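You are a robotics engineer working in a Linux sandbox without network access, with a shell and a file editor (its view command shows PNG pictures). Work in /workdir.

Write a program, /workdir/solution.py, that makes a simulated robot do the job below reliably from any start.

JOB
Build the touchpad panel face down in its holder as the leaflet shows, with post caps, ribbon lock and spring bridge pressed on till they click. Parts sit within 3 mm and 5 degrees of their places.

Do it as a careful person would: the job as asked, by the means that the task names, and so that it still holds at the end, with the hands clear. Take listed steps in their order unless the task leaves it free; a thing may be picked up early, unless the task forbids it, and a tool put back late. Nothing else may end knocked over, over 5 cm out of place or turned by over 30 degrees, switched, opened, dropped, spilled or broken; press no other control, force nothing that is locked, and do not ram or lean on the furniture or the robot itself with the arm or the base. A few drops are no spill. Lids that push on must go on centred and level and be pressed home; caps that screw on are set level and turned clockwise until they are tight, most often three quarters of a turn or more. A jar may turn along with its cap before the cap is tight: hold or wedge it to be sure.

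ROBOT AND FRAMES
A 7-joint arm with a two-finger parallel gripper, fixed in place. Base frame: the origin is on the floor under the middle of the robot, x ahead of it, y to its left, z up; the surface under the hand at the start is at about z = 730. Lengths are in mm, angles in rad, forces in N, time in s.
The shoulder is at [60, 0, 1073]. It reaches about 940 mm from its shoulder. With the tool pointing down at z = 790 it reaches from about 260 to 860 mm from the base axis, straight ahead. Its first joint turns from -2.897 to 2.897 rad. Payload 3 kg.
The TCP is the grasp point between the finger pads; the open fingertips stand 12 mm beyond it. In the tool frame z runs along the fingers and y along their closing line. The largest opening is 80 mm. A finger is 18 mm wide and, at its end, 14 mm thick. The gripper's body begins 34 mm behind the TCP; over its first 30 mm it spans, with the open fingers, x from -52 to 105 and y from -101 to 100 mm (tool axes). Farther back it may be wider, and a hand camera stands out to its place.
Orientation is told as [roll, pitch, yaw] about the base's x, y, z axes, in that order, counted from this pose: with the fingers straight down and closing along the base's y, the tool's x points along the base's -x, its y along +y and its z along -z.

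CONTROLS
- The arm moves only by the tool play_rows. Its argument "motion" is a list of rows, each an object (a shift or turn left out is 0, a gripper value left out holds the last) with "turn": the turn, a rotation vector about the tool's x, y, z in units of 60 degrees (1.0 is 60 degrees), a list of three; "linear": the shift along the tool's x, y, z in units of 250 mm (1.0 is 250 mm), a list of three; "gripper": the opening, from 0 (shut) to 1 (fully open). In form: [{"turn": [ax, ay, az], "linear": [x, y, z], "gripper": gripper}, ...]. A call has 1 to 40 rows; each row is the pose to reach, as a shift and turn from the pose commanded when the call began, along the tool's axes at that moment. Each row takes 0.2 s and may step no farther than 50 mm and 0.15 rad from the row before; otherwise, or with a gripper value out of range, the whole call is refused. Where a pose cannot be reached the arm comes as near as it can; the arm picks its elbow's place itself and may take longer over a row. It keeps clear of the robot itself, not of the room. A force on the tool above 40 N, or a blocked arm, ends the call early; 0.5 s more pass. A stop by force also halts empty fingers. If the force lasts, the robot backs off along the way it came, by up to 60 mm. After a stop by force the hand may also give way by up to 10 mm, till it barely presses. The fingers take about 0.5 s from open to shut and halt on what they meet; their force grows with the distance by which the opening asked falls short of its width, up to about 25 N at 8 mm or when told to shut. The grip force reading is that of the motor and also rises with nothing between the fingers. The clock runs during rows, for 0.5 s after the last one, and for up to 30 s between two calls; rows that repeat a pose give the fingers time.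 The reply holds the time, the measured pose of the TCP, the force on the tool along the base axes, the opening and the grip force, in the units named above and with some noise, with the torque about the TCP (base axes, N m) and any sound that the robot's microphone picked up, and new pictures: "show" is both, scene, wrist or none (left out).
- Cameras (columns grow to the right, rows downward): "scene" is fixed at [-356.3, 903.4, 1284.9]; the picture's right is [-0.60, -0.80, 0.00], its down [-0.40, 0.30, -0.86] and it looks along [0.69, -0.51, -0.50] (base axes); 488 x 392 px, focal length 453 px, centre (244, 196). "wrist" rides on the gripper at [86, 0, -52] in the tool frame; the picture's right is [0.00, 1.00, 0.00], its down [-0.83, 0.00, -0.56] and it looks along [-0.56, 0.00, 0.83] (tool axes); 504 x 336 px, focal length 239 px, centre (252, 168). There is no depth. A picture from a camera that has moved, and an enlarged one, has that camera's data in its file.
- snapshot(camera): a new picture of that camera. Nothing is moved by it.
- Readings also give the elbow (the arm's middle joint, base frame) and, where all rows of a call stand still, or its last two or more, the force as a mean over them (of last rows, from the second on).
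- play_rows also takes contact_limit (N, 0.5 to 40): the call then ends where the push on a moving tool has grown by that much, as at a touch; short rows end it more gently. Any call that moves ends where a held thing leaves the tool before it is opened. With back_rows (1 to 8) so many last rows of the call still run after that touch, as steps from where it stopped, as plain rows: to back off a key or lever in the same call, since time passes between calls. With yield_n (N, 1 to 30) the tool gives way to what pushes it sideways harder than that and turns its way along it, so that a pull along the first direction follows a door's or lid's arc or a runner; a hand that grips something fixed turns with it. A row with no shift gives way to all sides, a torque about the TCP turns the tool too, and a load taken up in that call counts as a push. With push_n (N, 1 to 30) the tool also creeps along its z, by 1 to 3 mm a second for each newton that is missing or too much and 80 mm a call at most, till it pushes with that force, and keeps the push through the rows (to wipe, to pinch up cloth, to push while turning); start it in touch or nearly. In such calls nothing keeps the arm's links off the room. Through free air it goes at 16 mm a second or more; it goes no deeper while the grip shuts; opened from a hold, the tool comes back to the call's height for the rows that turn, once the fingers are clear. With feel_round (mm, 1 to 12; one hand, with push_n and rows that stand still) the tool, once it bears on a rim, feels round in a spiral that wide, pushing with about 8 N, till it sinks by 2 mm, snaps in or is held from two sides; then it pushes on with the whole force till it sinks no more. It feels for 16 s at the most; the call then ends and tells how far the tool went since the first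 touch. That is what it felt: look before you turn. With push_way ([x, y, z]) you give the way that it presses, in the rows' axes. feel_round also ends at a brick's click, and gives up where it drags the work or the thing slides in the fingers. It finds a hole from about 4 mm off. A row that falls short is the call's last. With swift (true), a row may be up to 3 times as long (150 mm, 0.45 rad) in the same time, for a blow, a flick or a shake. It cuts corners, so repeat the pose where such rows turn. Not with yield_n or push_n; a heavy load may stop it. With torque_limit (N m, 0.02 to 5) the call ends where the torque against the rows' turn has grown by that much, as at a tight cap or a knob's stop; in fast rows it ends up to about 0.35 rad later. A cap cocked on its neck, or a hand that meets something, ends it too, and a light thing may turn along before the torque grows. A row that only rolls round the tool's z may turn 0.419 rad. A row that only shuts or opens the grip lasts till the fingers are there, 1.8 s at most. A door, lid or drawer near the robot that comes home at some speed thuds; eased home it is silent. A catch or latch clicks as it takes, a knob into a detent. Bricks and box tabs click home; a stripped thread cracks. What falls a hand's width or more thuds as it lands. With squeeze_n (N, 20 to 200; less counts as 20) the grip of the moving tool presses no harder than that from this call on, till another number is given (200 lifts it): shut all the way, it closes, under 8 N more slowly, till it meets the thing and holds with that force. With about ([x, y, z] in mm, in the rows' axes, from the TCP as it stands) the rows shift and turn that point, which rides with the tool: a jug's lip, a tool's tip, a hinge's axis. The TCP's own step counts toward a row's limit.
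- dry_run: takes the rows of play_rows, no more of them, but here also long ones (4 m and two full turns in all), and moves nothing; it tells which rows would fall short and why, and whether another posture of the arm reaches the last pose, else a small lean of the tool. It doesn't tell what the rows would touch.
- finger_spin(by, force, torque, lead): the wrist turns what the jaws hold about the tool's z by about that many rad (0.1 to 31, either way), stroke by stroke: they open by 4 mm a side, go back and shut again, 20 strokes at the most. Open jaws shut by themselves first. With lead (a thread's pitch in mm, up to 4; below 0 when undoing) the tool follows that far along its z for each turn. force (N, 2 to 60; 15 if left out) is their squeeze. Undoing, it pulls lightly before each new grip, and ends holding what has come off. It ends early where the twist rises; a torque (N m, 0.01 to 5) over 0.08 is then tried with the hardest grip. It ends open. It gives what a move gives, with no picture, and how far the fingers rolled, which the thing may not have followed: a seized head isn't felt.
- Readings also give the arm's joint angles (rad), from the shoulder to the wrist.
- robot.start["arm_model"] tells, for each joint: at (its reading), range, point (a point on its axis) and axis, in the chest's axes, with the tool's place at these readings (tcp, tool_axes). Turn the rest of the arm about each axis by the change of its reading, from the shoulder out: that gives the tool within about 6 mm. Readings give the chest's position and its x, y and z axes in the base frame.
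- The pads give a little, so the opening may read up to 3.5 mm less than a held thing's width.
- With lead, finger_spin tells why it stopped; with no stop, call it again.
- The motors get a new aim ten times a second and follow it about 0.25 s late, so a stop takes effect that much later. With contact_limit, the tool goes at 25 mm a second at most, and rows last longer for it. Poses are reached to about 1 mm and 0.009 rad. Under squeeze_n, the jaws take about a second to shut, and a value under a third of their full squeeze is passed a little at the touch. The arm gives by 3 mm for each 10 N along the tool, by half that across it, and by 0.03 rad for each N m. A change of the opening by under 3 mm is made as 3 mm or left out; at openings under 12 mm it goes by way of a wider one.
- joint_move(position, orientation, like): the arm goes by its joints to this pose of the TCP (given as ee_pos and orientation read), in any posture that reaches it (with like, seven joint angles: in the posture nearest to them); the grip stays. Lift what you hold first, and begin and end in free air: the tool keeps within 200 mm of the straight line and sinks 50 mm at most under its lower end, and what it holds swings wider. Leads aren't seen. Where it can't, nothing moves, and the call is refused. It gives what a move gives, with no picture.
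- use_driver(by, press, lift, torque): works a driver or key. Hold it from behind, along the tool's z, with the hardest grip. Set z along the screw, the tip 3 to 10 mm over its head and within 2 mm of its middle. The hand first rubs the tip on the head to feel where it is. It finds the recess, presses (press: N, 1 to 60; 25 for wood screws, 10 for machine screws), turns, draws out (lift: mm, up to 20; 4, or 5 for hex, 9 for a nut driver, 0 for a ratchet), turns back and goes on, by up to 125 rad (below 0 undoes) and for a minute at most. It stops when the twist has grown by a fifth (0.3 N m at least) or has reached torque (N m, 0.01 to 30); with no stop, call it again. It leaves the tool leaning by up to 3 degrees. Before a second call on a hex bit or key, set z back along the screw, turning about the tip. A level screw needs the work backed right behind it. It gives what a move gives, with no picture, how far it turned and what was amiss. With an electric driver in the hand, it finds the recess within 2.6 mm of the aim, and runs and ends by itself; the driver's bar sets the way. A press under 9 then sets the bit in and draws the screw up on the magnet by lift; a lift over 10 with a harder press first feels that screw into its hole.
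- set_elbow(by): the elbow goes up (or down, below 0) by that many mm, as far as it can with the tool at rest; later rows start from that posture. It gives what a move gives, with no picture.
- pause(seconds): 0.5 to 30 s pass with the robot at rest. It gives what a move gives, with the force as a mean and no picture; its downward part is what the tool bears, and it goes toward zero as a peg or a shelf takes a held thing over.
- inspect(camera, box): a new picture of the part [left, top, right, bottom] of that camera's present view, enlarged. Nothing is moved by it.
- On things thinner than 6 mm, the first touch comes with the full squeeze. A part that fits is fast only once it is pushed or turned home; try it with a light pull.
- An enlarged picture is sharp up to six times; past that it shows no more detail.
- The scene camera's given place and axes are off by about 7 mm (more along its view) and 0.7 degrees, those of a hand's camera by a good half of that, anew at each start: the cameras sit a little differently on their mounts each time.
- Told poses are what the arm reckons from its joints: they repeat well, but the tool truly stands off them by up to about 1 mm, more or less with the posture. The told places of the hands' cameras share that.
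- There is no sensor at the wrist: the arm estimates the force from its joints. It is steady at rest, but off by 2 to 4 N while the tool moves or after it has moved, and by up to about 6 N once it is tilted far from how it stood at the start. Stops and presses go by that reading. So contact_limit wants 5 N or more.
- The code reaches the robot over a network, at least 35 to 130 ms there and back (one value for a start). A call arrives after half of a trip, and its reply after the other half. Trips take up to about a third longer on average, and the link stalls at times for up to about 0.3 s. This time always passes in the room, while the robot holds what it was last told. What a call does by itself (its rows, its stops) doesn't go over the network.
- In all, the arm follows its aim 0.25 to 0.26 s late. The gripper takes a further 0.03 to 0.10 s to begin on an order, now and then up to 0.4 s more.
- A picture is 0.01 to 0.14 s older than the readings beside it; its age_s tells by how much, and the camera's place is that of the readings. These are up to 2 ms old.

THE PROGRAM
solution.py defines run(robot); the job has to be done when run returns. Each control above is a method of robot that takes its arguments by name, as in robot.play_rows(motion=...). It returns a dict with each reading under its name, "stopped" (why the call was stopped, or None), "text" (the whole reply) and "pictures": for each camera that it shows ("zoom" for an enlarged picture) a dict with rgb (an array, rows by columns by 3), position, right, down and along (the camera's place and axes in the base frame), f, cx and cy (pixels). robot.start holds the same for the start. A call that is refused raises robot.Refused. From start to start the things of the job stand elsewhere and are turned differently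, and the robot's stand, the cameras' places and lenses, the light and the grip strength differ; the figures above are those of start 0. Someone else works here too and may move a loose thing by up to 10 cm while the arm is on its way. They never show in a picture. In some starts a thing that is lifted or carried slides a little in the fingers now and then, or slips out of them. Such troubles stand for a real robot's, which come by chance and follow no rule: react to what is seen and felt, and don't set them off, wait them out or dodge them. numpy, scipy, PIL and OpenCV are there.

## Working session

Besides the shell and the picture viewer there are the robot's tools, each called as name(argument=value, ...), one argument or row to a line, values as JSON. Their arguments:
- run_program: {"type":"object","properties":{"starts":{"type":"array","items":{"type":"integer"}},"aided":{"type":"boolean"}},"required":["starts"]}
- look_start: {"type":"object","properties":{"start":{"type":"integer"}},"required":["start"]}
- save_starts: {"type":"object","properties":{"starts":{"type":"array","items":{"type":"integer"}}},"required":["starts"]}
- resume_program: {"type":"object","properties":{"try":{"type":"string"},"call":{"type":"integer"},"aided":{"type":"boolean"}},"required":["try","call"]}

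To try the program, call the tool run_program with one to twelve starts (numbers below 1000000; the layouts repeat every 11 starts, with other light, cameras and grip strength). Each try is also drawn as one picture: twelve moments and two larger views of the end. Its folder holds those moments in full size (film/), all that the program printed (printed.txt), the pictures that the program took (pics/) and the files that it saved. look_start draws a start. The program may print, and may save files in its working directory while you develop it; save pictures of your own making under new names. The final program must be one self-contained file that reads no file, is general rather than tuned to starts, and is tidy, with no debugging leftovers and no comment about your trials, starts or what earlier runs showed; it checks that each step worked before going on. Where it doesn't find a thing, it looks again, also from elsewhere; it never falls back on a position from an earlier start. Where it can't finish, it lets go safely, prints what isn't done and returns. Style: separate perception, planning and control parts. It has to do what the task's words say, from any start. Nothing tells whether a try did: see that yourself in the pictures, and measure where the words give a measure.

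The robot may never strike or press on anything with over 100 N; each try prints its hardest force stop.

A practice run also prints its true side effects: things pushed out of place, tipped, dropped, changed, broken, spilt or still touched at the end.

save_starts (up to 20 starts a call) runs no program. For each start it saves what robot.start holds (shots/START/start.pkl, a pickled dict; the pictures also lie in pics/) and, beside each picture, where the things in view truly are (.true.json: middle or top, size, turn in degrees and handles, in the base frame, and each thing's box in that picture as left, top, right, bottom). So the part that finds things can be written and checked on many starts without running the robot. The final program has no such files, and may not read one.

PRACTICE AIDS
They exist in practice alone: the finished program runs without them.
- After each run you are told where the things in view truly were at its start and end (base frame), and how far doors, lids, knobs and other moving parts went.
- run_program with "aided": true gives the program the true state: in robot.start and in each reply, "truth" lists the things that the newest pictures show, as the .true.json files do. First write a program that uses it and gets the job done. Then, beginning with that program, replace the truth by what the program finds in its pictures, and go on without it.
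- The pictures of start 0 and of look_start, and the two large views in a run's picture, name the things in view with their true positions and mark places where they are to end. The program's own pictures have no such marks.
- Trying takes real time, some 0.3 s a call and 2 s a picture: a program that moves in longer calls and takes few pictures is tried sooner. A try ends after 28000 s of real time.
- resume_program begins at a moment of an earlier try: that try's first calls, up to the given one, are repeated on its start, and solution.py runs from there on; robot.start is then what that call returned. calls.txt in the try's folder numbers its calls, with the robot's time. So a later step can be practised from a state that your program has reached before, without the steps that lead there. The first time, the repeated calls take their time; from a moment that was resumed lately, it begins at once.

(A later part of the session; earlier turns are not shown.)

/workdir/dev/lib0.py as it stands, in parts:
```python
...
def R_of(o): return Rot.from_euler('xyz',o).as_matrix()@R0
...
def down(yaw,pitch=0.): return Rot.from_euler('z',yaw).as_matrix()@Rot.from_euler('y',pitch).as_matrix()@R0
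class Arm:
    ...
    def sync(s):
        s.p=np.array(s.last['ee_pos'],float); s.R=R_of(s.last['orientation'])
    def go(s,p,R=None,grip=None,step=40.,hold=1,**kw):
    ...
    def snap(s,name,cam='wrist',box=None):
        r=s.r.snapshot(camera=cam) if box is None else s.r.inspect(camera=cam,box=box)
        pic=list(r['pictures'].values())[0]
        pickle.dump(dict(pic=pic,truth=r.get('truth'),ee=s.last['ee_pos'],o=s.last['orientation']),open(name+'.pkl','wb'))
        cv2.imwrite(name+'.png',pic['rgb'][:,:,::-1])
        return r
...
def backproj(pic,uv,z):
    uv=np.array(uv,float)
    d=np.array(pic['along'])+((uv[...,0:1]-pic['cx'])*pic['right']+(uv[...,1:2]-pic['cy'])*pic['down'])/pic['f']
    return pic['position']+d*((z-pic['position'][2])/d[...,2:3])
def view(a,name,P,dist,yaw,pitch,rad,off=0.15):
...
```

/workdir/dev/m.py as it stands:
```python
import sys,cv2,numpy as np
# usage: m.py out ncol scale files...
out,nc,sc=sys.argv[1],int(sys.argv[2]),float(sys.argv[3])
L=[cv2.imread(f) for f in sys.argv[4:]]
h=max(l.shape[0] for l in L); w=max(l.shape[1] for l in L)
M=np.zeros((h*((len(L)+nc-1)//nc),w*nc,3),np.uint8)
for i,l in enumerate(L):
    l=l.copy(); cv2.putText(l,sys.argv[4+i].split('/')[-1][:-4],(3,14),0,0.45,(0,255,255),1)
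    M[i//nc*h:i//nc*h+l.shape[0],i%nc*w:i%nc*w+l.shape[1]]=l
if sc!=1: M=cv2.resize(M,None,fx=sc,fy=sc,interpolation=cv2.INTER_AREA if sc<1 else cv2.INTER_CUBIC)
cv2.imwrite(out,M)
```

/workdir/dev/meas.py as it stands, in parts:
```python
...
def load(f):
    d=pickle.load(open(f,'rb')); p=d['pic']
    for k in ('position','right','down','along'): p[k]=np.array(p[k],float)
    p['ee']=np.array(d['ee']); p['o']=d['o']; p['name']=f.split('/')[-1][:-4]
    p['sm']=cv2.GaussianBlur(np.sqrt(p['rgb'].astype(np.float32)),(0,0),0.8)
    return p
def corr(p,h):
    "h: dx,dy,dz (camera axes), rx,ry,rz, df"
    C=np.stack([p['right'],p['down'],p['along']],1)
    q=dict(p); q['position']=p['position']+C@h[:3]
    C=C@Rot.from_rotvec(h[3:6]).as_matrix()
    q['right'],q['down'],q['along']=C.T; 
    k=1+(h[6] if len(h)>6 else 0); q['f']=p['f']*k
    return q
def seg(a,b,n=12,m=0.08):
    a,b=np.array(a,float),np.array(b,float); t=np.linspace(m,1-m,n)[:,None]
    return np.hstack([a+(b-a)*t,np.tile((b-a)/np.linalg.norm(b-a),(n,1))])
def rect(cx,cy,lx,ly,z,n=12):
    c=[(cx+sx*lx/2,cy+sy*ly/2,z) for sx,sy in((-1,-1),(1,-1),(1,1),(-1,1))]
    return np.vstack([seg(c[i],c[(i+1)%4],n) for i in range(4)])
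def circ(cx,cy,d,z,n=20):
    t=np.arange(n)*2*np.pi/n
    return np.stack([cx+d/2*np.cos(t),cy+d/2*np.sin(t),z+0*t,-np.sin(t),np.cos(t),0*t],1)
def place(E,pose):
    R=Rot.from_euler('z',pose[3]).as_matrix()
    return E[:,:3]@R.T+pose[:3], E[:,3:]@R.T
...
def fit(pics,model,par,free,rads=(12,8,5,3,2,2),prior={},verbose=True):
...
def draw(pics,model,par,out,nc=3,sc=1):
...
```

```bash
cd /workdir; cat dev/lib0.py > solution.py; cat >> solution.py <<'E'
def run(robot):
    a=Arm(robot)
    view(a,'pad_low',[648,-140,740],260,0.1,-0.68,50,0)
    view(a,'pad_low2',[648,-140,740],260,-1.25,-0.62,45,0)
    view(a,'button_low',[543,-130,738],260,-1.2,-0.62,30,0)
    a.go(a.p+[0,0,100],down(0,-0.3))
    view(a,'frame_low',[653,30,745],270,-0.2,-0.66,40,0)
    view(a,'frame_low2',[653,220,745],270,0.2,-0.66,40,0)
    view(a,'plate_low',[663,397,735],270,0.9,-0.66,30,0)
    view(a,'board_low',[483,345,740],270,1.2,-0.62,45,0)
    view(a,'lens_low',[462,498,735],270,1.3,-0.64,30,0)
    a.go(a.p+[0,0,100],down(0.5))
    a.go([600,100,830],down(0.1))
    def err(p,R): return (p-a.p).round(2), Rot.from_matrix(R@a.R.T).as_rotvec().round(4)
    for p,yaw in (([650,150,800],0.5),([560,10,810],-0.7),([720,200,800],1.2)):
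        p=np.array(p,float);R=down(yaw)
        for i in range(5):
            a.go(p,R); print(i,*err(p,R),a.last['wrist_force'],a.last['time_s'])
        for i in range(2):
            a.last=robot.pause(seconds=0.5); a.sync(); print('p',*err(p,R),a.last['wrist_force'])
    print(a.last['text'],list(a.last.keys()))
    for g in (0,14,30):
        a.go(a.p,grip=g,hold=4); print(a.last['opening'],a.last['grasp_force'])
        a.snap(f'fing{g}',box=[168,210,336,322])
    a.snap('fing_scene','scene')
E
```

```text
(no output)
```

run_program(
  starts=[8],
)

```text
start 8: the program ran to its end; ended at 55 s after 47 calls; force stops 0; side effects: none; picture: runs/007_start8/film.png
truly, at the start (base frame, mm): display lens middle [462.0, 498.0, 737.0], turned 158.0 degrees; touchpad middle [648.0, -140.0, 745.0], turned 161.0 degrees; backing plate middle [663.0, 397.0, 736.0], turned -170.0 degrees; circuit board middle [483.0, 345.0, 742.0], turned -86.0 degrees; grey spacer middle [455.0, -117.0, 738.0], turned -112.0 degrees; grey spacer middle [476.0, -177.0, 738.0], turned -133.0 degrees; grey spacer middle [439.0, 113.0, 738.0], turned 57.0 degrees; grey spacer middle [482.0, -6.0, 738.0], turned 120.0 degrees; door button middle [543.0, -130.0, 742.0], turned 170.0 degrees; button spring middle [777.0, 45.0, 738.0], turned -52.0 degrees; post cap middle [525.0, 15.0, 736.0], turned 66.0 degrees; post cap middle [483.0, -211.0, 736.0], turned 89.0 degrees; post cap middle [545.0, 101.0, 736.0], turned -120.0 degrees; post cap middle [776.0, 133.0, 736.0], turned -79.0 degrees; ribbon lock middle [508.0, 152.0, 737.0], turned 172.0 degrees; spring bridge middle [638.0, -268.0, 743.0], turned -71.0 degrees
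truly, at the end (base frame, mm): display lens middle [462.0, 498.0, 737.0], turned 158.0 degrees; touchpad middle [648.0, -140.0, 745.0], turned 161.0 degrees; backing plate middle [663.0, 397.0, 736.0], turned -170.0 degrees; circuit board middle [483.0, 345.0, 742.0], turned -86.0 degrees; grey spacer middle [455.0, -117.0, 738.0], turned -112.0 degrees; grey spacer middle [476.0, -177.0, 738.0], turned -133.0 degrees; grey spacer middle [439.0, 113.0, 738.0], turned 57.0 degrees; grey spacer middle [482.0, -6.0, 738.0], turned 120.0 degrees; door button middle [543.0, -130.0, 742.0], turned 170.0 degrees; button spring middle [777.0, 45.0, 738.0], turned -52.0 degrees; post cap middle [525.0, 15.0, 736.0], turned 66.0 degrees; post cap middle [483.0, -211.0, 736.0], turned 89.0 degrees; post cap middle [545.0, 101.0, 736.0], turned -120.0 degrees; post cap middle [776.0, 133.0, 736.0], turned -79.0 degrees; ribbon lock middle [508.0, 152.0, 737.0], turned 172.0 degrees; spring bridge middle [638.0, -268.0, 743.0], turned -71.0 degrees
 829. ]
pad_low2 [503.8, -149.6, 830.4] [0.011, -0.676, 0.048] [602.7  -3.6 837.8]
button_low [503.2, -149.3, 830.8] [0.008, -0.675, 0.04] [490.9   3.9 835.8]
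frame_low [499.7, 61.3, 840.3] [-0.003, -0.665, -0.199] [499.1  61.2 840. ]
frame_low2 [499.4, 188.8, 840.3] [0.002, -0.663, 0.197] [499.1 188.8 840. ]
plate_low [565.3, 274.1, 829.5] [0.003, -0.655, 0.899] [565.4 274.  830. ]
board_low [427.4, 201.6, 840.6] [-0.005, -0.625, 1.202] [427.5 202.3 841.2]
lens_low [420.0, 349.7, 833.4] [0.003, -0.637, 1.295] [420.5 348.6 833.1]
0 [ 0.2 -0.5 -0.1] [0.0018 0.001  0.002 ] [-0.1, 1.1, -1.3] 24.3
1 [ 0.3 -0.5  0. ] [0.0008 0.0027 0.004 ] [-0.3, 1.0, -1.4] 25.3
2 [-0.6 -0.1 -0.1] [-0.0034 -0.0042 -0.004 ] [0.0, 1.1, -0.9] 26.2
3 [0.1 0.2 0.3] [ 0.0018  0.001  -0.005 ] [0.4, 0.9, -0.7] 27.2
4 [0.  0.2 0.2] [0.0018 0.001  0.004 ] [0.5, 1.0, -1.2] 28.2
p [0.  0.2 0.3] [0.0018 0.001  0.004 ] [0.5, 0.9, -1.0]
p [0.  0.2 0.3] [0.0018 0.001  0.004 ] [0.5, 1.0, -1.0]
0 [ 0.4  0.1 -0.4] [-0.0038  0.0032  0.005 ] [1.4, 0.1, -1.8] 33.1
1 [0.5 0.  0.7] [ 0.0023 -0.0019 -0.003 ] [1.4, 0.1, -2.0] 34.1
2 [-1.3 -0.1 -0.4] [ 0.0023 -0.0019 -0.003 ] [0.9, 0.0, -2.3] 35.1
3 [ 0.6  0.3 -0.2] [-0.0038  0.0032  0.005 ] [0.8, -0.1, -1.9] 36.1
4 [ 0.4 -0.2  0.8] [ 0.0031 -0.0026 -0.003 ] [0.7, -0.6, -1.9] 37.1
p [ 0.4 -0.2  0.7] [ 0.0031 -0.0026 -0.003 ] [0.7, -0.6, -1.9]
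p [ 0.4 -0.2  0.8] [ 0.0031 -0.0026 -0.003 ] [0.7, -0.5, -1.9]
0 [-0.1 -0.2 -1.5] [-0.0011 -0.0028  0.001 ] [0.9, 0.7, -1.7] 42.8
1 [-0.3  0.   0.5] [-0.0011 -0.0028  0.003 ] [0.4, 1.3, -1.3] 43.8
2 [-0.2  0.  -0.4] [ 0.0037  0.0039 -0.006 ] [0.2, 1.2, -1.7] 44.7
3 [-0.2  0.1  0.6] [-0.0084  0.0033  0.003 ] [0.3, 1.4, -2.1] 45.7
4 [ 0.2  0.6 -0.6] [-0.0015 -0.0037  0.003 ] [0.1, 1.6, -1.7] 46.7
p [ 0.2  0.6 -0.5] [-0.0015 -0.0037  0.003 ] [0.2, 1.6, -1.6]
p [ 0.2  0.6 -0.5] [-0.0015 -0.0037  0.003 ] [0.2, 1.6, -1.7]
time_s: 48.8
ee_pos: [719.8, 199.4, 800.5]
orientation: [0.004, 0.0, 1.197]
wrist_force: [0.2, 1.6, -1.7]
mean force: [0.19, 1.6, -1.73]
moment: [-0.01, 0.17, -0.02]
opening: 80.0
grasp_force: 0.0
joint angles: [2.588, -1.319, -1.957, 1.529, -1.283, 1.21, -0.323]
elbow: [367.1, -100.0, 1120.9]
chest position: [-0.1, 0.1, 1073.0]
chest axes: [[1.0, 0.0, 0.0], [0.0, 1.0, 0.0], [0.0, 0.0, 1.0]] ['stopped', 'text', 'time_s', 'ee_pos', 'orientation', 'wrist_force', 'mean force', 'moment', 'opening', 'grasp_force', 'joint angles', 'elbow', 'chest position', 'chest axes', 'pictures']
0.0 29.3
13.9 0.1
30.1 0.0
```

```bash
cd /workdir; d=runs/007_start8; head -3 $d/printed.txt;  python3 dev/m.py view/a.png 3 1 $d/*_low*.png $d/fing*.png
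```

```text
pad_low [499.2, -155.3, 829.1] [-0.007, -0.677, 0.103] [ 499.5 -154.9  829. ]
pad_low2 [503.8, -149.6, 830.4] [0.011, -0.676, 0.048] [602.7  -3.6 837.8]
button_low [503.2, -149.3, 830.8] [0.008, -0.675, 0.04] [490.9   3.9 835.8]
```

View /workdir/view/a.png

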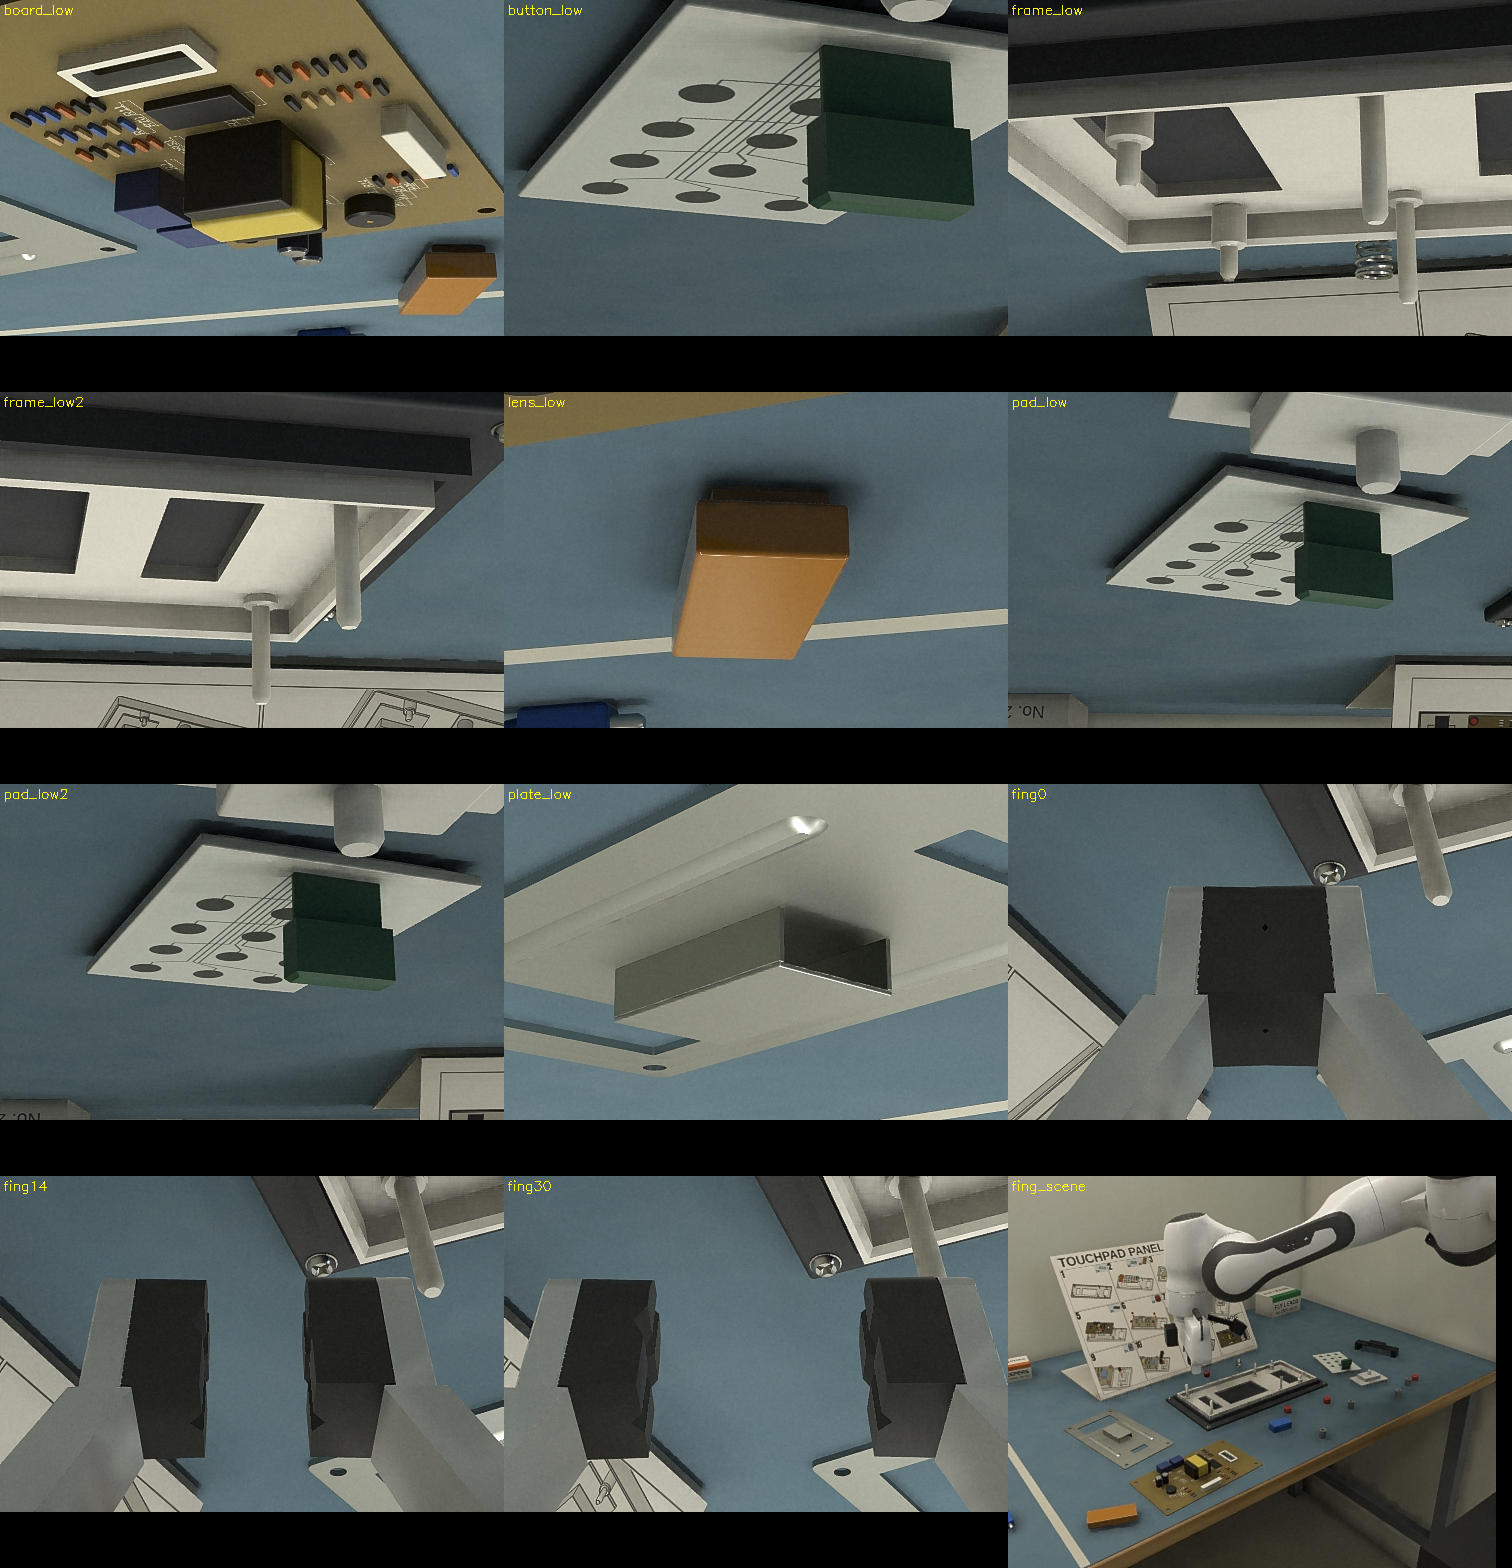

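```bash
cd /workdir; cat > dev/f3.py <<'E'
from meas import *
import glob
D='/workdir/runs/006_start8/';D2='/workdir/runs/007_start8/'
par0=pickle.load(open('par8.pkl','rb')); Hh={f'h{i}':par0[f'h{i}'] for i in range(7)}
def P_(q): return np.array([q['x'],q['y'],q['z'],q['yaw']])
def local(q,p):
    return Rot.from_euler('z',-q['yaw']).apply(p['position']-P_(q)[:3])
def sil(q,p,cx,cy,d,z0,z1,n=8):
    c=local(q,p); v=np.array([c[0]-cx,c[1]-cy]); L=np.linalg.norm(v); a=np.arctan2(v[1],v[0]); b=np.arccos(min(1,d/2/L))
    return np.vstack([seg((cx+d/2*np.cos(a+s*b),cy+d/2*np.sin(a+s*b),z0),(cx+d/2*np.cos(a+s*b),cy+d/2*np.sin(a+s*b),z1),n) for s in(-1,1)])
def vert(cx,cy,lx,ly,z0,z1,n=5):
    return np.vstack([seg((cx+sx*lx/2,cy+sy*ly/2,z0),(cx+sx*lx/2,cy+sy*ly/2,z1),n) for sx in(-1,1) for sy in(-1,1)])
def G(n,*ex): return [load(D+n+s+'.pkl') for s in('_top','_a','_b')]+[load(D2+e+'.pkl') for e in ex]
XY=['x','y','yaw']
import sys
w=sys.argv[1]
if w=='frame':
    pics=[load(f) for f in sorted(glob.glob(D+'frame*.pkl'))+sorted(glob.glob(D2+'frame*.pkl'))]
    par=dict(par0); par.update(p1=-121,p2=49,pz=34,qx=99,qy=47,qz=22,zr=12,L=270,W=116,cz=5,cd=10,sd=11,sz=14,pdd=5,wt=2.5)
    def model(q,p):
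        E=[rect(0,0,q['L'],q['W'],q['zr'],20)]
        for s in(-1,1):
            for x in(q['p1'],q['p2']): E+=[circ(x,s*q['py'],q['pd'],q['pz'],10),circ(x,s*q['py'],q['cd'],q['cz']),sil(q,p,x,s*q['py'],q['pdd'],14,31)]
            E+=[circ(q['qx'],s*q['qy'],q['qd'],q['qz'],10),circ(q['qx'],s*q['qy'],q['sd'],q['sz'])]
        return place(np.vstack(E),P_(q))
    par=fit(pics,model,par,['p1','p2','py','pz','pd','qx','qy','qz','qd','zr','L','W','cz','cd','sd','sz','pdd'],rads=(6,4,3,2,2))
    draw([pics[i] for i in(0,3,4,5,11,12)],model,par,'/workdir/view/a.png',3,1.3)
if w=='plate':
    pics=G('plate','plate_low')
    par=dict(Hh,x=663,y=397,z=730,yaw=np.radians(-170),t=1.2,L=186,W=104,hx=85,hy=43,hd=7,wx=-60,wl=29,ww=69,sx=61.5,sl=12,sw=30,gx=0,gl=48,gw=24,gz=13)
    def model(q,p):
        E=[rect(0,0,q['L'],q['W'],q['t']),rect(q['wx'],0,q['wl'],q['ww'],q['t']),rect(q['sx'],0,q['sl'],q['sw'],q['t']),rect(q['gx'],0,q['gl'],q['gw'],q['gz'])]+[circ(a*q['hx'],b*q['hy'],q['hd'],q['t']) for a in(-1,1) for b in(-1,1)]
        return place(np.vstack(E),P_(q))
    par=fit(pics,model,par,XY,rads=(8,5))
    par=fit(pics,model,par,XY+'t L W hx hy hd wx wl ww sx sl sw gx gl gw gz'.split(),rads=(6,4,3,2,2))
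    draw(pics,model,par,'/workdir/view/a.png',2,1.3)
if w=='board':
    pics=G('board','board_low')
    par=dict(Hh,x=483,y=345,z=730,yaw=np.radians(-86),t=1.6,L=186,W=104,hx=85,hy=43,hd=7,sx=61.5,sl=13,sw=34,sz=5,il=8,iw=28,gx=-1,gl=32,gw=27,gz=22,yl=19,yw=28,yz=24)
    def model(q,p):
        E=[rect(0,0,q['L'],q['W'],q['t']),rect(q['sx'],0,q['sl'],q['sw'],q['sz']),rect(q['sx'],0,q['il'],q['iw'],q['sz']),rect(q['gx'],0,q['gl'],q['gw'],q['gz']),rect(q['gx'],0,q['yl'],q['yw'],q['yz'])]+[circ(a*q['hx'],b*q['hy'],q['hd'],q['t']) for a in(-1,1) for b in(-1,1)]
        return place(np.vstack(E),P_(q))
    par=fit(pics,model,par,XY,rads=(8,5))
    par=fit(pics,model,par,XY+'t L W hx hy hd sx sl sw sz il iw gx gl gw gz yl yw yz'.split(),rads=(6,4,3,2,2))
    draw(pics,model,par,'/workdir/view/a.png',2,1.3)
if w=='pad':
    pics=G('pad','pad_low','button_low')
    par=dict(Hh,x=648,y=-140,z=730,yaw=np.radians(161),t=5,L=106,W=70,d0=-40,dd=9,tx=45.5,tl=5,tw=23,tz=30)
    def model(q,p):
        E=[rect(0,0,q['L'],q['W'],q['t']),rect(q['tx'],0,q['tl'],q['tw'],q['tz'])]+[circ(q['d0']+20*i,20*j,q['dd'],q['t']) for i in range(4) for j in(-1,0,1)]
        return place(np.vstack(E),P_(q))
    par=fit(pics,model,par,XY,rads=(12,8,5))
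    par=fit(pics,model,par,XY+'t L W d0 dd tx tl tw tz'.split(),rads=(8,6,4,3,2,2))
    draw(pics,model,par,'/workdir/view/a.png',3,1.3)
    h=np.array([Hh[f'h{i}'] for i in range(7)])
    bl=pics[4]
    for uv in [(318,47),(447,62),(316,113),(450,127),(303,124),(466,129),(305,205),(471,205),(325,199),(312,209)]:
        q=corr(bl,h); o=Rot.from_euler('z',-par['yaw']).apply(q['position']-P_(par)[:3]); d=Rot.from_euler('z',-par['yaw']).apply(backproj(q,uv,0)-q['position'])
        print(uv,[(o+d*(x-o[0])/d[0]).round(1) for x in (47,49)])
if w=='button':
    pics=G('button')
    par=dict(Hh,x=543,y=-130,z=730,yaw=np.radians(170),t=5,L=42,W=72,gl=27,gw=41,gz=15,pd=7,pz=25)
    def model(q,p):
        E=[rect(0,0,q['L'],q['W'],q['t']),rect(0,0,q['gl'],q['gw'],q['gz']),circ(0,0,q['pd'],q['pz'])]
        return place(np.vstack(E),P_(q))
    par=fit(pics,model,par,XY,rads=(12,8,5))
    par=fit(pics,model,par,XY+'t L W gl gw gz pd pz'.split(),rads=(8,6,4,3,2,2))
    draw(pics,model,par,'/workdir/view/a.png',3,1.3)
if w=='bridge':
    pics=G('bridge')
    par=dict(Hh,x=638,y=-268,z=730,yaw=np.radians(-71),t=20,L=22,W=104,gl=22,gw=40,gz=26)
    def model(q,p):
        E=[rect(0,0,q['L'],q['W'],q['t']),rect(0,0,q['gl'],q['gw'],q['gz'])]
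        return place(np.vstack(E),P_(q))
    par=fit(pics,model,par,XY,rads=(12,8,5))
    par=fit(pics,model,par,XY+'t L W gl gw gz'.split(),rads=(8,6,4,3,2,2))
    for p in pics: p['rgb']=(255*(p['rgb']/255.)**0.5).astype(np.uint8)
    draw(pics,model,par,'/workdir/view/a.png',3,1.3)
E
cd dev; for w in frame plate board pad button bridge; do echo $w; python3 f3.py $w; cp ../view/a.png ../view/fit_$w.png; done; python3 - <<'E'
import cv2,numpy as np
L=[cv2.imread(f'/workdir/view/fit_{w}.png') for w in ('frame','pad','bridge')]
cv2.imwrite('/workdir/view/a.png',cv2.resize(np.vstack(L),None,fx=.8,fy=.8,interpolation=cv2.INTER_AREA))
E
```

```text
frame
med res 0.431 {'p1': -120.8, 'p2': 49.09, 'py': 42.89, 'pz': 34.39, 'pd': 3.04, 'qx': 98.98, 'qy': 45.96, 'qz': 23.6, 'qd': 3.96, 'zr': 12.28, 'L': 270.06, 'W': 115.99, 'cz': 5.24, 'cd': 9.71, 'sd': 9.99, 'sz': 14.27, 'pdd': 5.06}
plate
med res 0.831 {'x': 662.5, 'y': 398.06, 'yaw': -2.9594}
med res 0.249 {'x': 662.51, 'y': 397.82, 'yaw': -2.9598, 't': 1.88, 'L': 186.0, 'W': 103.92, 'hx': 84.9, 'hy': 42.87, 'hd': 5.59, 'wx': -59.88, 'wl': 29.91, 'ww': 69.62, 'sx': 62.06, 'sl': 11.74, 'sw': 29.8, 'gx': 0.13, 'gl': 46.6, 'gw': 27.17, 'gz': 12.9}
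board
med res 1.369 {'x': 482.75, 'y': 345.6, 'yaw': -1.4928}
med res 0.291 {'x': 482.33, 'y': 346.44, 'yaw': -1.4963, 't': 1.18, 'L': 185.99, 'W': 103.14, 'hx': 85.03, 'hy': 42.91, 'hd': 5.63, 'sx': 61.81, 'sl': 15.16, 'sw': 31.89, 'sz': 5.43, 'il': 10.09, 'iw': 28.58, 'gx': 0.01, 'gl': 31.89, 'gw': 29.85, 'gz': 23.07, 'yl': 17.39, 'yw': 31.2, 'yz': 24.37}
pad
med res 0.873 {'x': 647.01, 'y': -137.85, 'yaw': 2.8085}
med res 0.412 {'x': 646.38, 'y': -137.42, 'yaw': 2.8091, 't': 6.05, 'L': 106.06, 'W': 69.37, 'd0': -40.52, 'dd': 9.06, 'tx': 45.56, 'tl': 6.03, 'tw': 23.81, 'tz': 29.72}
(318, 47) [array([47. , 11.5,  7. ]), array([49. , 12.4,  7.9])]
(447, 62) [array([ 47. , -10.4,   6.5]), array([49. , -9.2,  7.4])]
(316, 113) [array([47. , 12.1, 17.4]), array([49. , 13. , 18.2])]
(450, 127) [array([ 47. , -10.3,  17.1]), array([49. , -9.1, 17.8])]
(303, 124) [array([47. , 14.2, 19.4]), array([49. , 15.1, 20.1])]
(466, 129) [array([ 47. , -13.1,  17.1]), array([ 49. , -11.9,  17.8])]
(305, 205) [array([47. , 14.2, 31.6]), array([49. , 15.1, 32.2])]
(471, 205) [array([ 47. , -13.2,  29.1]), array([ 49. , -12. ,  29.7])]
(325, 199) [array([47. , 11. , 30.4]), array([49. , 11.9, 31. ])]
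(312, 209) [array([47. , 13.1, 32.1]), array([49. , 14. , 32.7])]
button
med res 1.048 {'x': 541.76, 'y': -127.94, 'yaw': 2.9737}
med res 0.235 {'x': 541.95, 'y': -128.11, 'yaw': 2.9746, 't': 4.4, 'L': 41.99, 'W': 72.21, 'gl': 27.71, 'gw': 41.57, 'gz': 13.45, 'pd': 5.95, 'pz': 24.02}
bridge
med res 1.381 {'x': 636.05, 'y': -266.55, 'yaw': -1.2453}
med res 0.343 {'x': 636.73, 'y': -266.5, 'yaw': -1.249, 't': 18.53, 'L': 22.04, 'W': 103.14, 'gl': 21.72, 'gw': 39.3, 'gz': 24.31}
```

View /workdir/view/a.png

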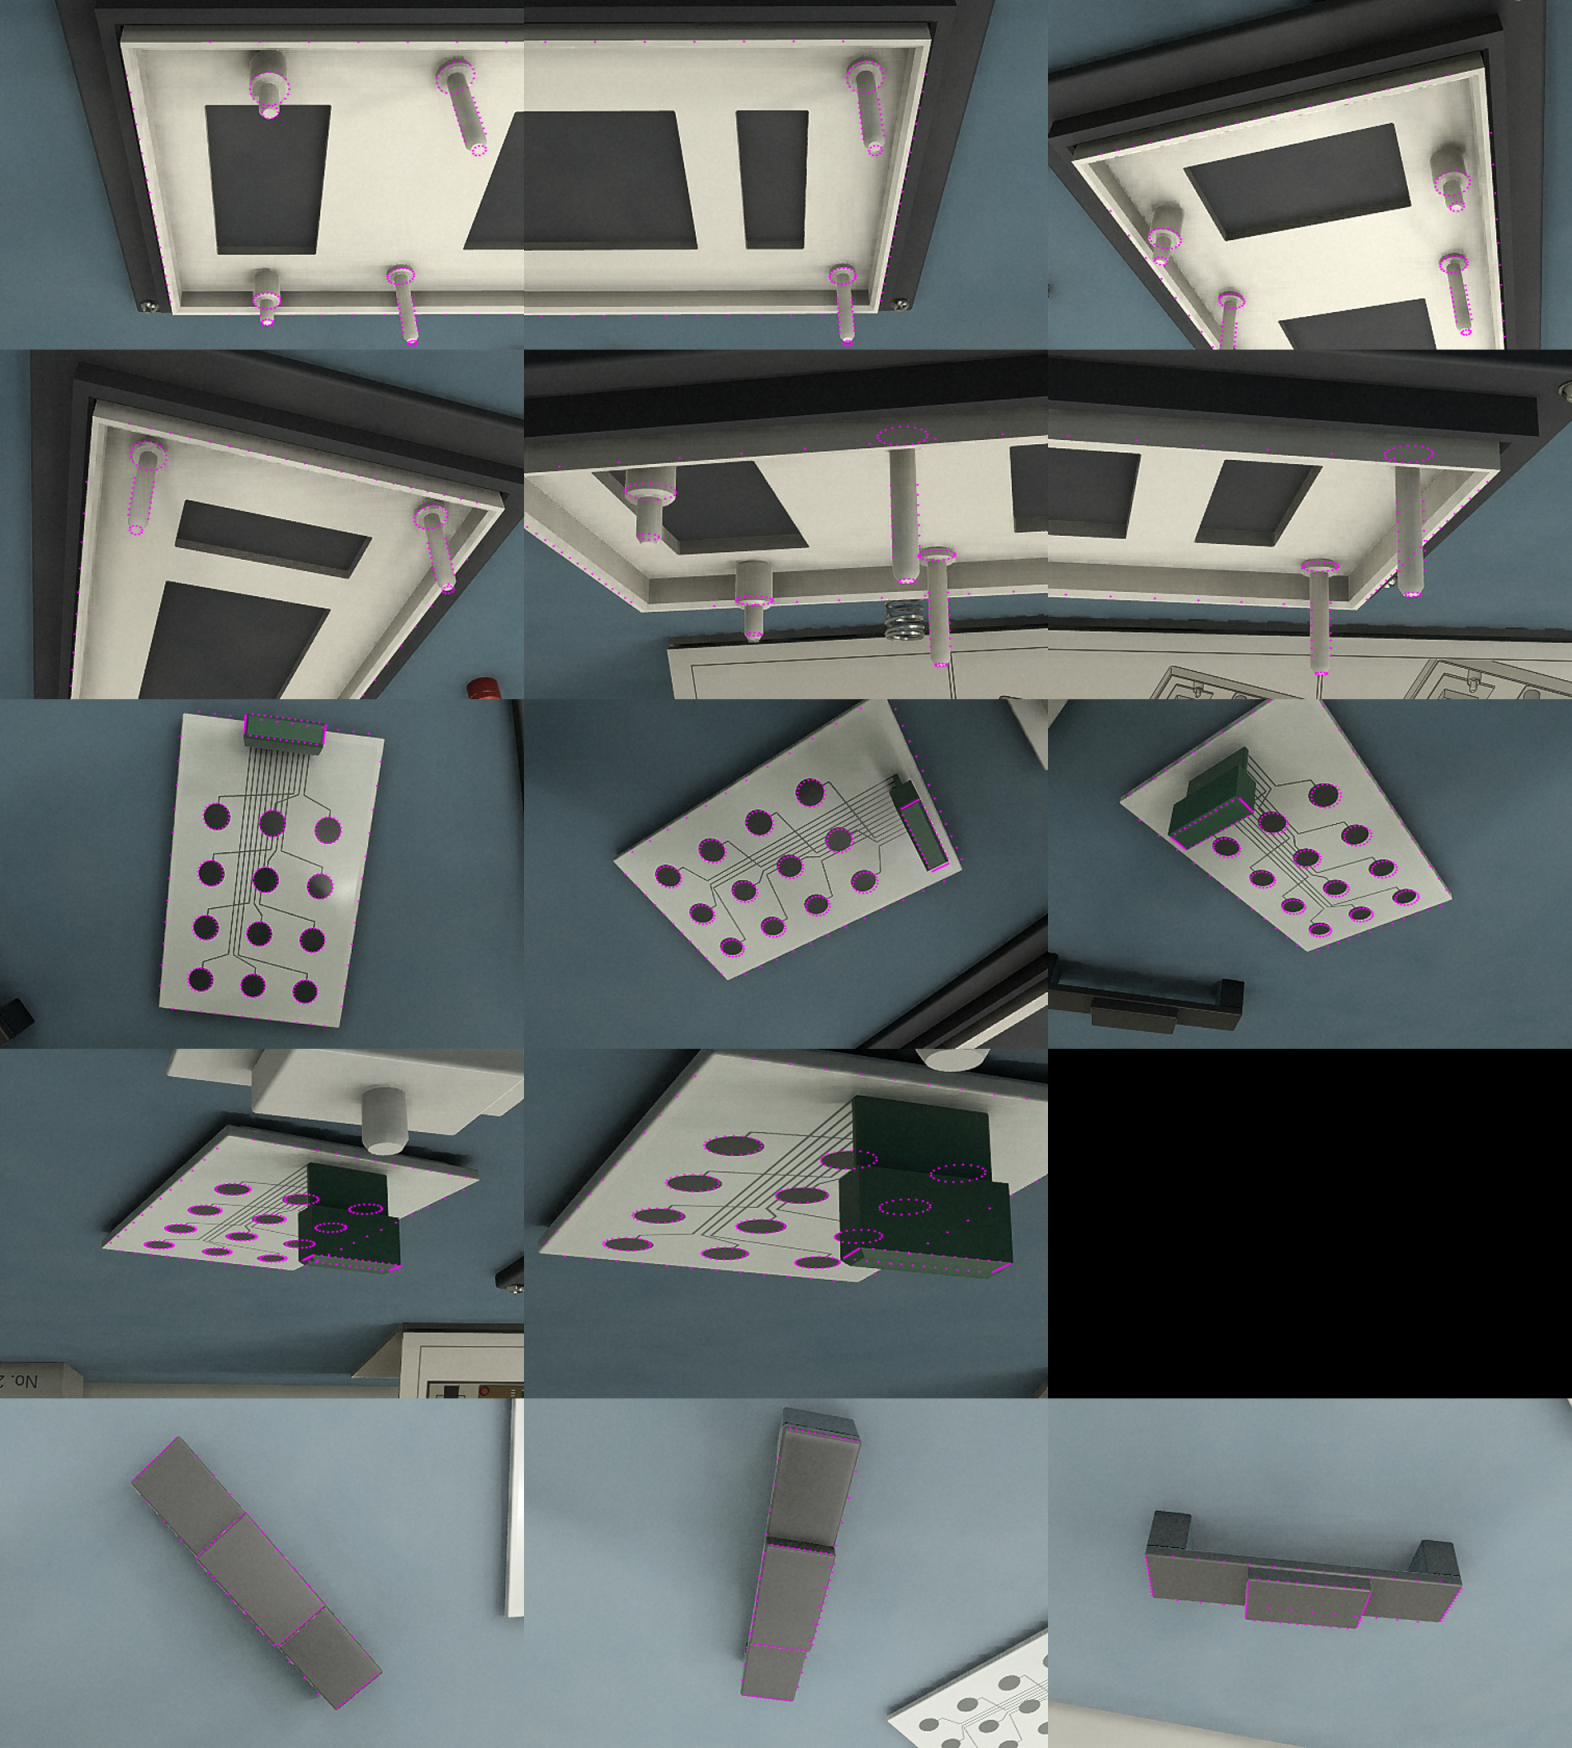

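```bash
cd /workdir; cat dev/lib0.py > solution.py; cat >> solution.py <<'E'
def run(robot):
    a=Arm(robot)
    cp,cR=a.p.copy(),a.R.copy()
    def go(p,R,hold=1,n=None,tag='',**kw):
        nonlocal cp,cR
        p=np.array(p,float); d=cR.T@(p-cp); rv=Rot.from_matrix(cR.T@R).as_rotvec()
        n=n or int(max(1,np.ceil(np.linalg.norm(d)/40),np.ceil(np.linalg.norm(rv)/0.14)))
        rows=[{'linear':(d*i/n/250).tolist(),'turn':(rv*i/n/(np.pi/3)).tolist()} for i in list(range(1,n+1))+[n]*hold]
        r=robot.play_rows(motion=rows,**kw); cp,cR=p,R
        log.append((tag,np.array(r['ee_pos'])-p,Rot.from_matrix(R_of(r['orientation'])@R.T).as_rotvec(),r['joint angles'],r['wrist_force'],r['stopped']))
    log=[]
    R=down(0.3); P=np.array([640,120,850.])
    go(P,R)
    for i in range(8): go(P,R,tag='same')
    for i in range(8): go(P,R,hold=8,tag='samelong')
    for i in range(12): go(P+[0,0,-2*i-2],R,hold=0,tag='down2')
    for i in range(12): go(P+[0.2*i,0,-24],R,hold=0,tag='x.2')
    for i in range(12): go(P+[0,0,-24],down(0.3+0.002*i),hold=0,tag='yaw.002')
    for i in range(6): go(P,R,tag='up'); go(P+[0,0,-30],R,n=6,tag='dn30')
    for i in range(6): go(P,R,tag='up'); go(P+[0,0,-30],R,n=6,tag='dn30c',contact_limit=8)
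    pickle.dump(log,open('log.pkl','wb'))
    go([760,-250,850],down(-0.35))
    for lean in (0,0.2,0.35,0.5,0.65):
      for off in (0,0.8):
        lo,hi=740,940
        for k in range(7):
            r=(lo+hi)/2; az=-0.35
            p=np.array([60+r*np.cos(az),r*np.sin(az),745]); Rg=down(az+off,-lean)
            rows=[{'linear':(cR.T@(p-cp)/250).tolist(),'turn':(Rot.from_matrix(cR.T@Rg).as_rotvec()/(np.pi/3)).tolist()}]
            t=robot.dry_run(motion=rows)
            if lean==0 and off==0 and k<3: print(r,t)
            if 'short' in t['text'] : hi=r
            else: lo=r
        print(lean,off,lo)
E
```

```text
(no output)
```

run_program(
  starts=[8],
)

```text
start 8: the program ran to its end; ended at 100 s after 148 calls; force stops 0; side effects: none; picture: runs/008_start8/film.png
truly, at the start (base frame, mm): display lens middle [462.0, 498.0, 737.0], turned 158.0 degrees; touchpad middle [648.0, -140.0, 745.0], turned 161.0 degrees; backing plate middle [663.0, 397.0, 736.0], turned -170.0 degrees; circuit board middle [483.0, 345.0, 742.0], turned -86.0 degrees; grey spacer middle [455.0, -117.0, 738.0], turned -112.0 degrees; grey spacer middle [476.0, -177.0, 738.0], turned -133.0 degrees; grey spacer middle [439.0, 113.0, 738.0], turned 57.0 degrees; grey spacer middle [482.0, -6.0, 738.0], turned 120.0 degrees; door button middle [543.0, -130.0, 742.0], turned 170.0 degrees; button spring middle [777.0, 45.0, 738.0], turned -52.0 degrees; post cap middle [525.0, 15.0, 736.0], turned 66.0 degrees; post cap middle [483.0, -211.0, 736.0], turned 89.0 degrees; post cap middle [545.0, 101.0, 736.0], turned -120.0 degrees; post cap middle [776.0, 133.0, 736.0], turned -79.0 degrees; ribbon lock middle [508.0, 152.0, 737.0], turned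 172.0 degrees; spring bridge middle [638.0, -268.0, 743.0], turned -71.0 degrees
truly, at the end (base frame, mm): display lens middle [462.0, 498.0, 737.0], turned 158.0 degrees; touchpad middle [648.0, -140.0, 745.0], turned 161.0 degrees; backing plate middle [663.0, 397.0, 736.0], turned -170.0 degrees; circuit board middle [483.0, 345.0, 742.0], turned -86.0 degrees; grey spacer middle [455.0, -117.0, 738.0], turned -112.0 degrees; grey spacer middle [476.0, -177.0, 738.0], turned -133.0 degrees; grey spacer middle [439.0, 113.0, 738.0], turned 57.0 degrees; grey spacer middle [482.0, -6.0, 738.0], turned 120.0 degrees; door button middle [543.0, -130.0, 742.0], turned 170.0 degrees; button spring middle [777.0, 45.0, 738.0], turned -52.0 degrees; post cap middle [525.0, 15.0, 736.0], turned 66.0 degrees; post cap middle [483.0, -211.0, 736.0], turned 89.0 degrees; post cap middle [545.0, 101.0, 736.0], turned -120.0 degrees; post cap middle [776.0, 133.0, 736.0], turned -79.0 degrees; ribbon lock middle [508.0, 152.0, 737.0], turned 172.0 degrees; spring bridge middle [638.0, -268.0, 743.0], turned -71.0 degrees
840.0 {'stopped': None, 'text': 'would fall short: row 1 (row 1: the arm is stretched; short by 55.0 mm and 0.0 rad; no clear posture reaches the last pose from here)', 'would fall short': 'row 1 (row 1: the arm is stretched; short by 55.0 mm and 0.0 rad; no clear posture reaches the last pose from here)', 'pictures': {}}
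790.0 {'stopped': None, 'text': 'every row is in reach', 'every row is in reach': '', 'pictures': {}}
815.0 {'stopped': None, 'text': 'would fall short: row 1 (row 1: the arm is stretched; short by 26.0 mm and 0.0 rad; no clear posture reaches the last pose from here; it does with the tool turned by [-0.175, -0.489, 0.0] rad about the base axes)', 'would fall short': 'row 1 (row 1: the arm is stretched; short by 26.0 mm and 0.0 rad; no clear posture reaches the last pose from here; it does with the tool turned by [-0.175, -0.489, 0.0] rad about the base axes)', 'pictures': {}}
0 0 799.375
0 0.8 799.375
0.2 0 833.75
0.2 0.8 822.8125
0.35 0 855.625
0.35 0.8 838.4375
0.5 0 872.8125
0.5 0.8 850.9375
0.65 0 883.75
0.65 0.8 860.3125
```

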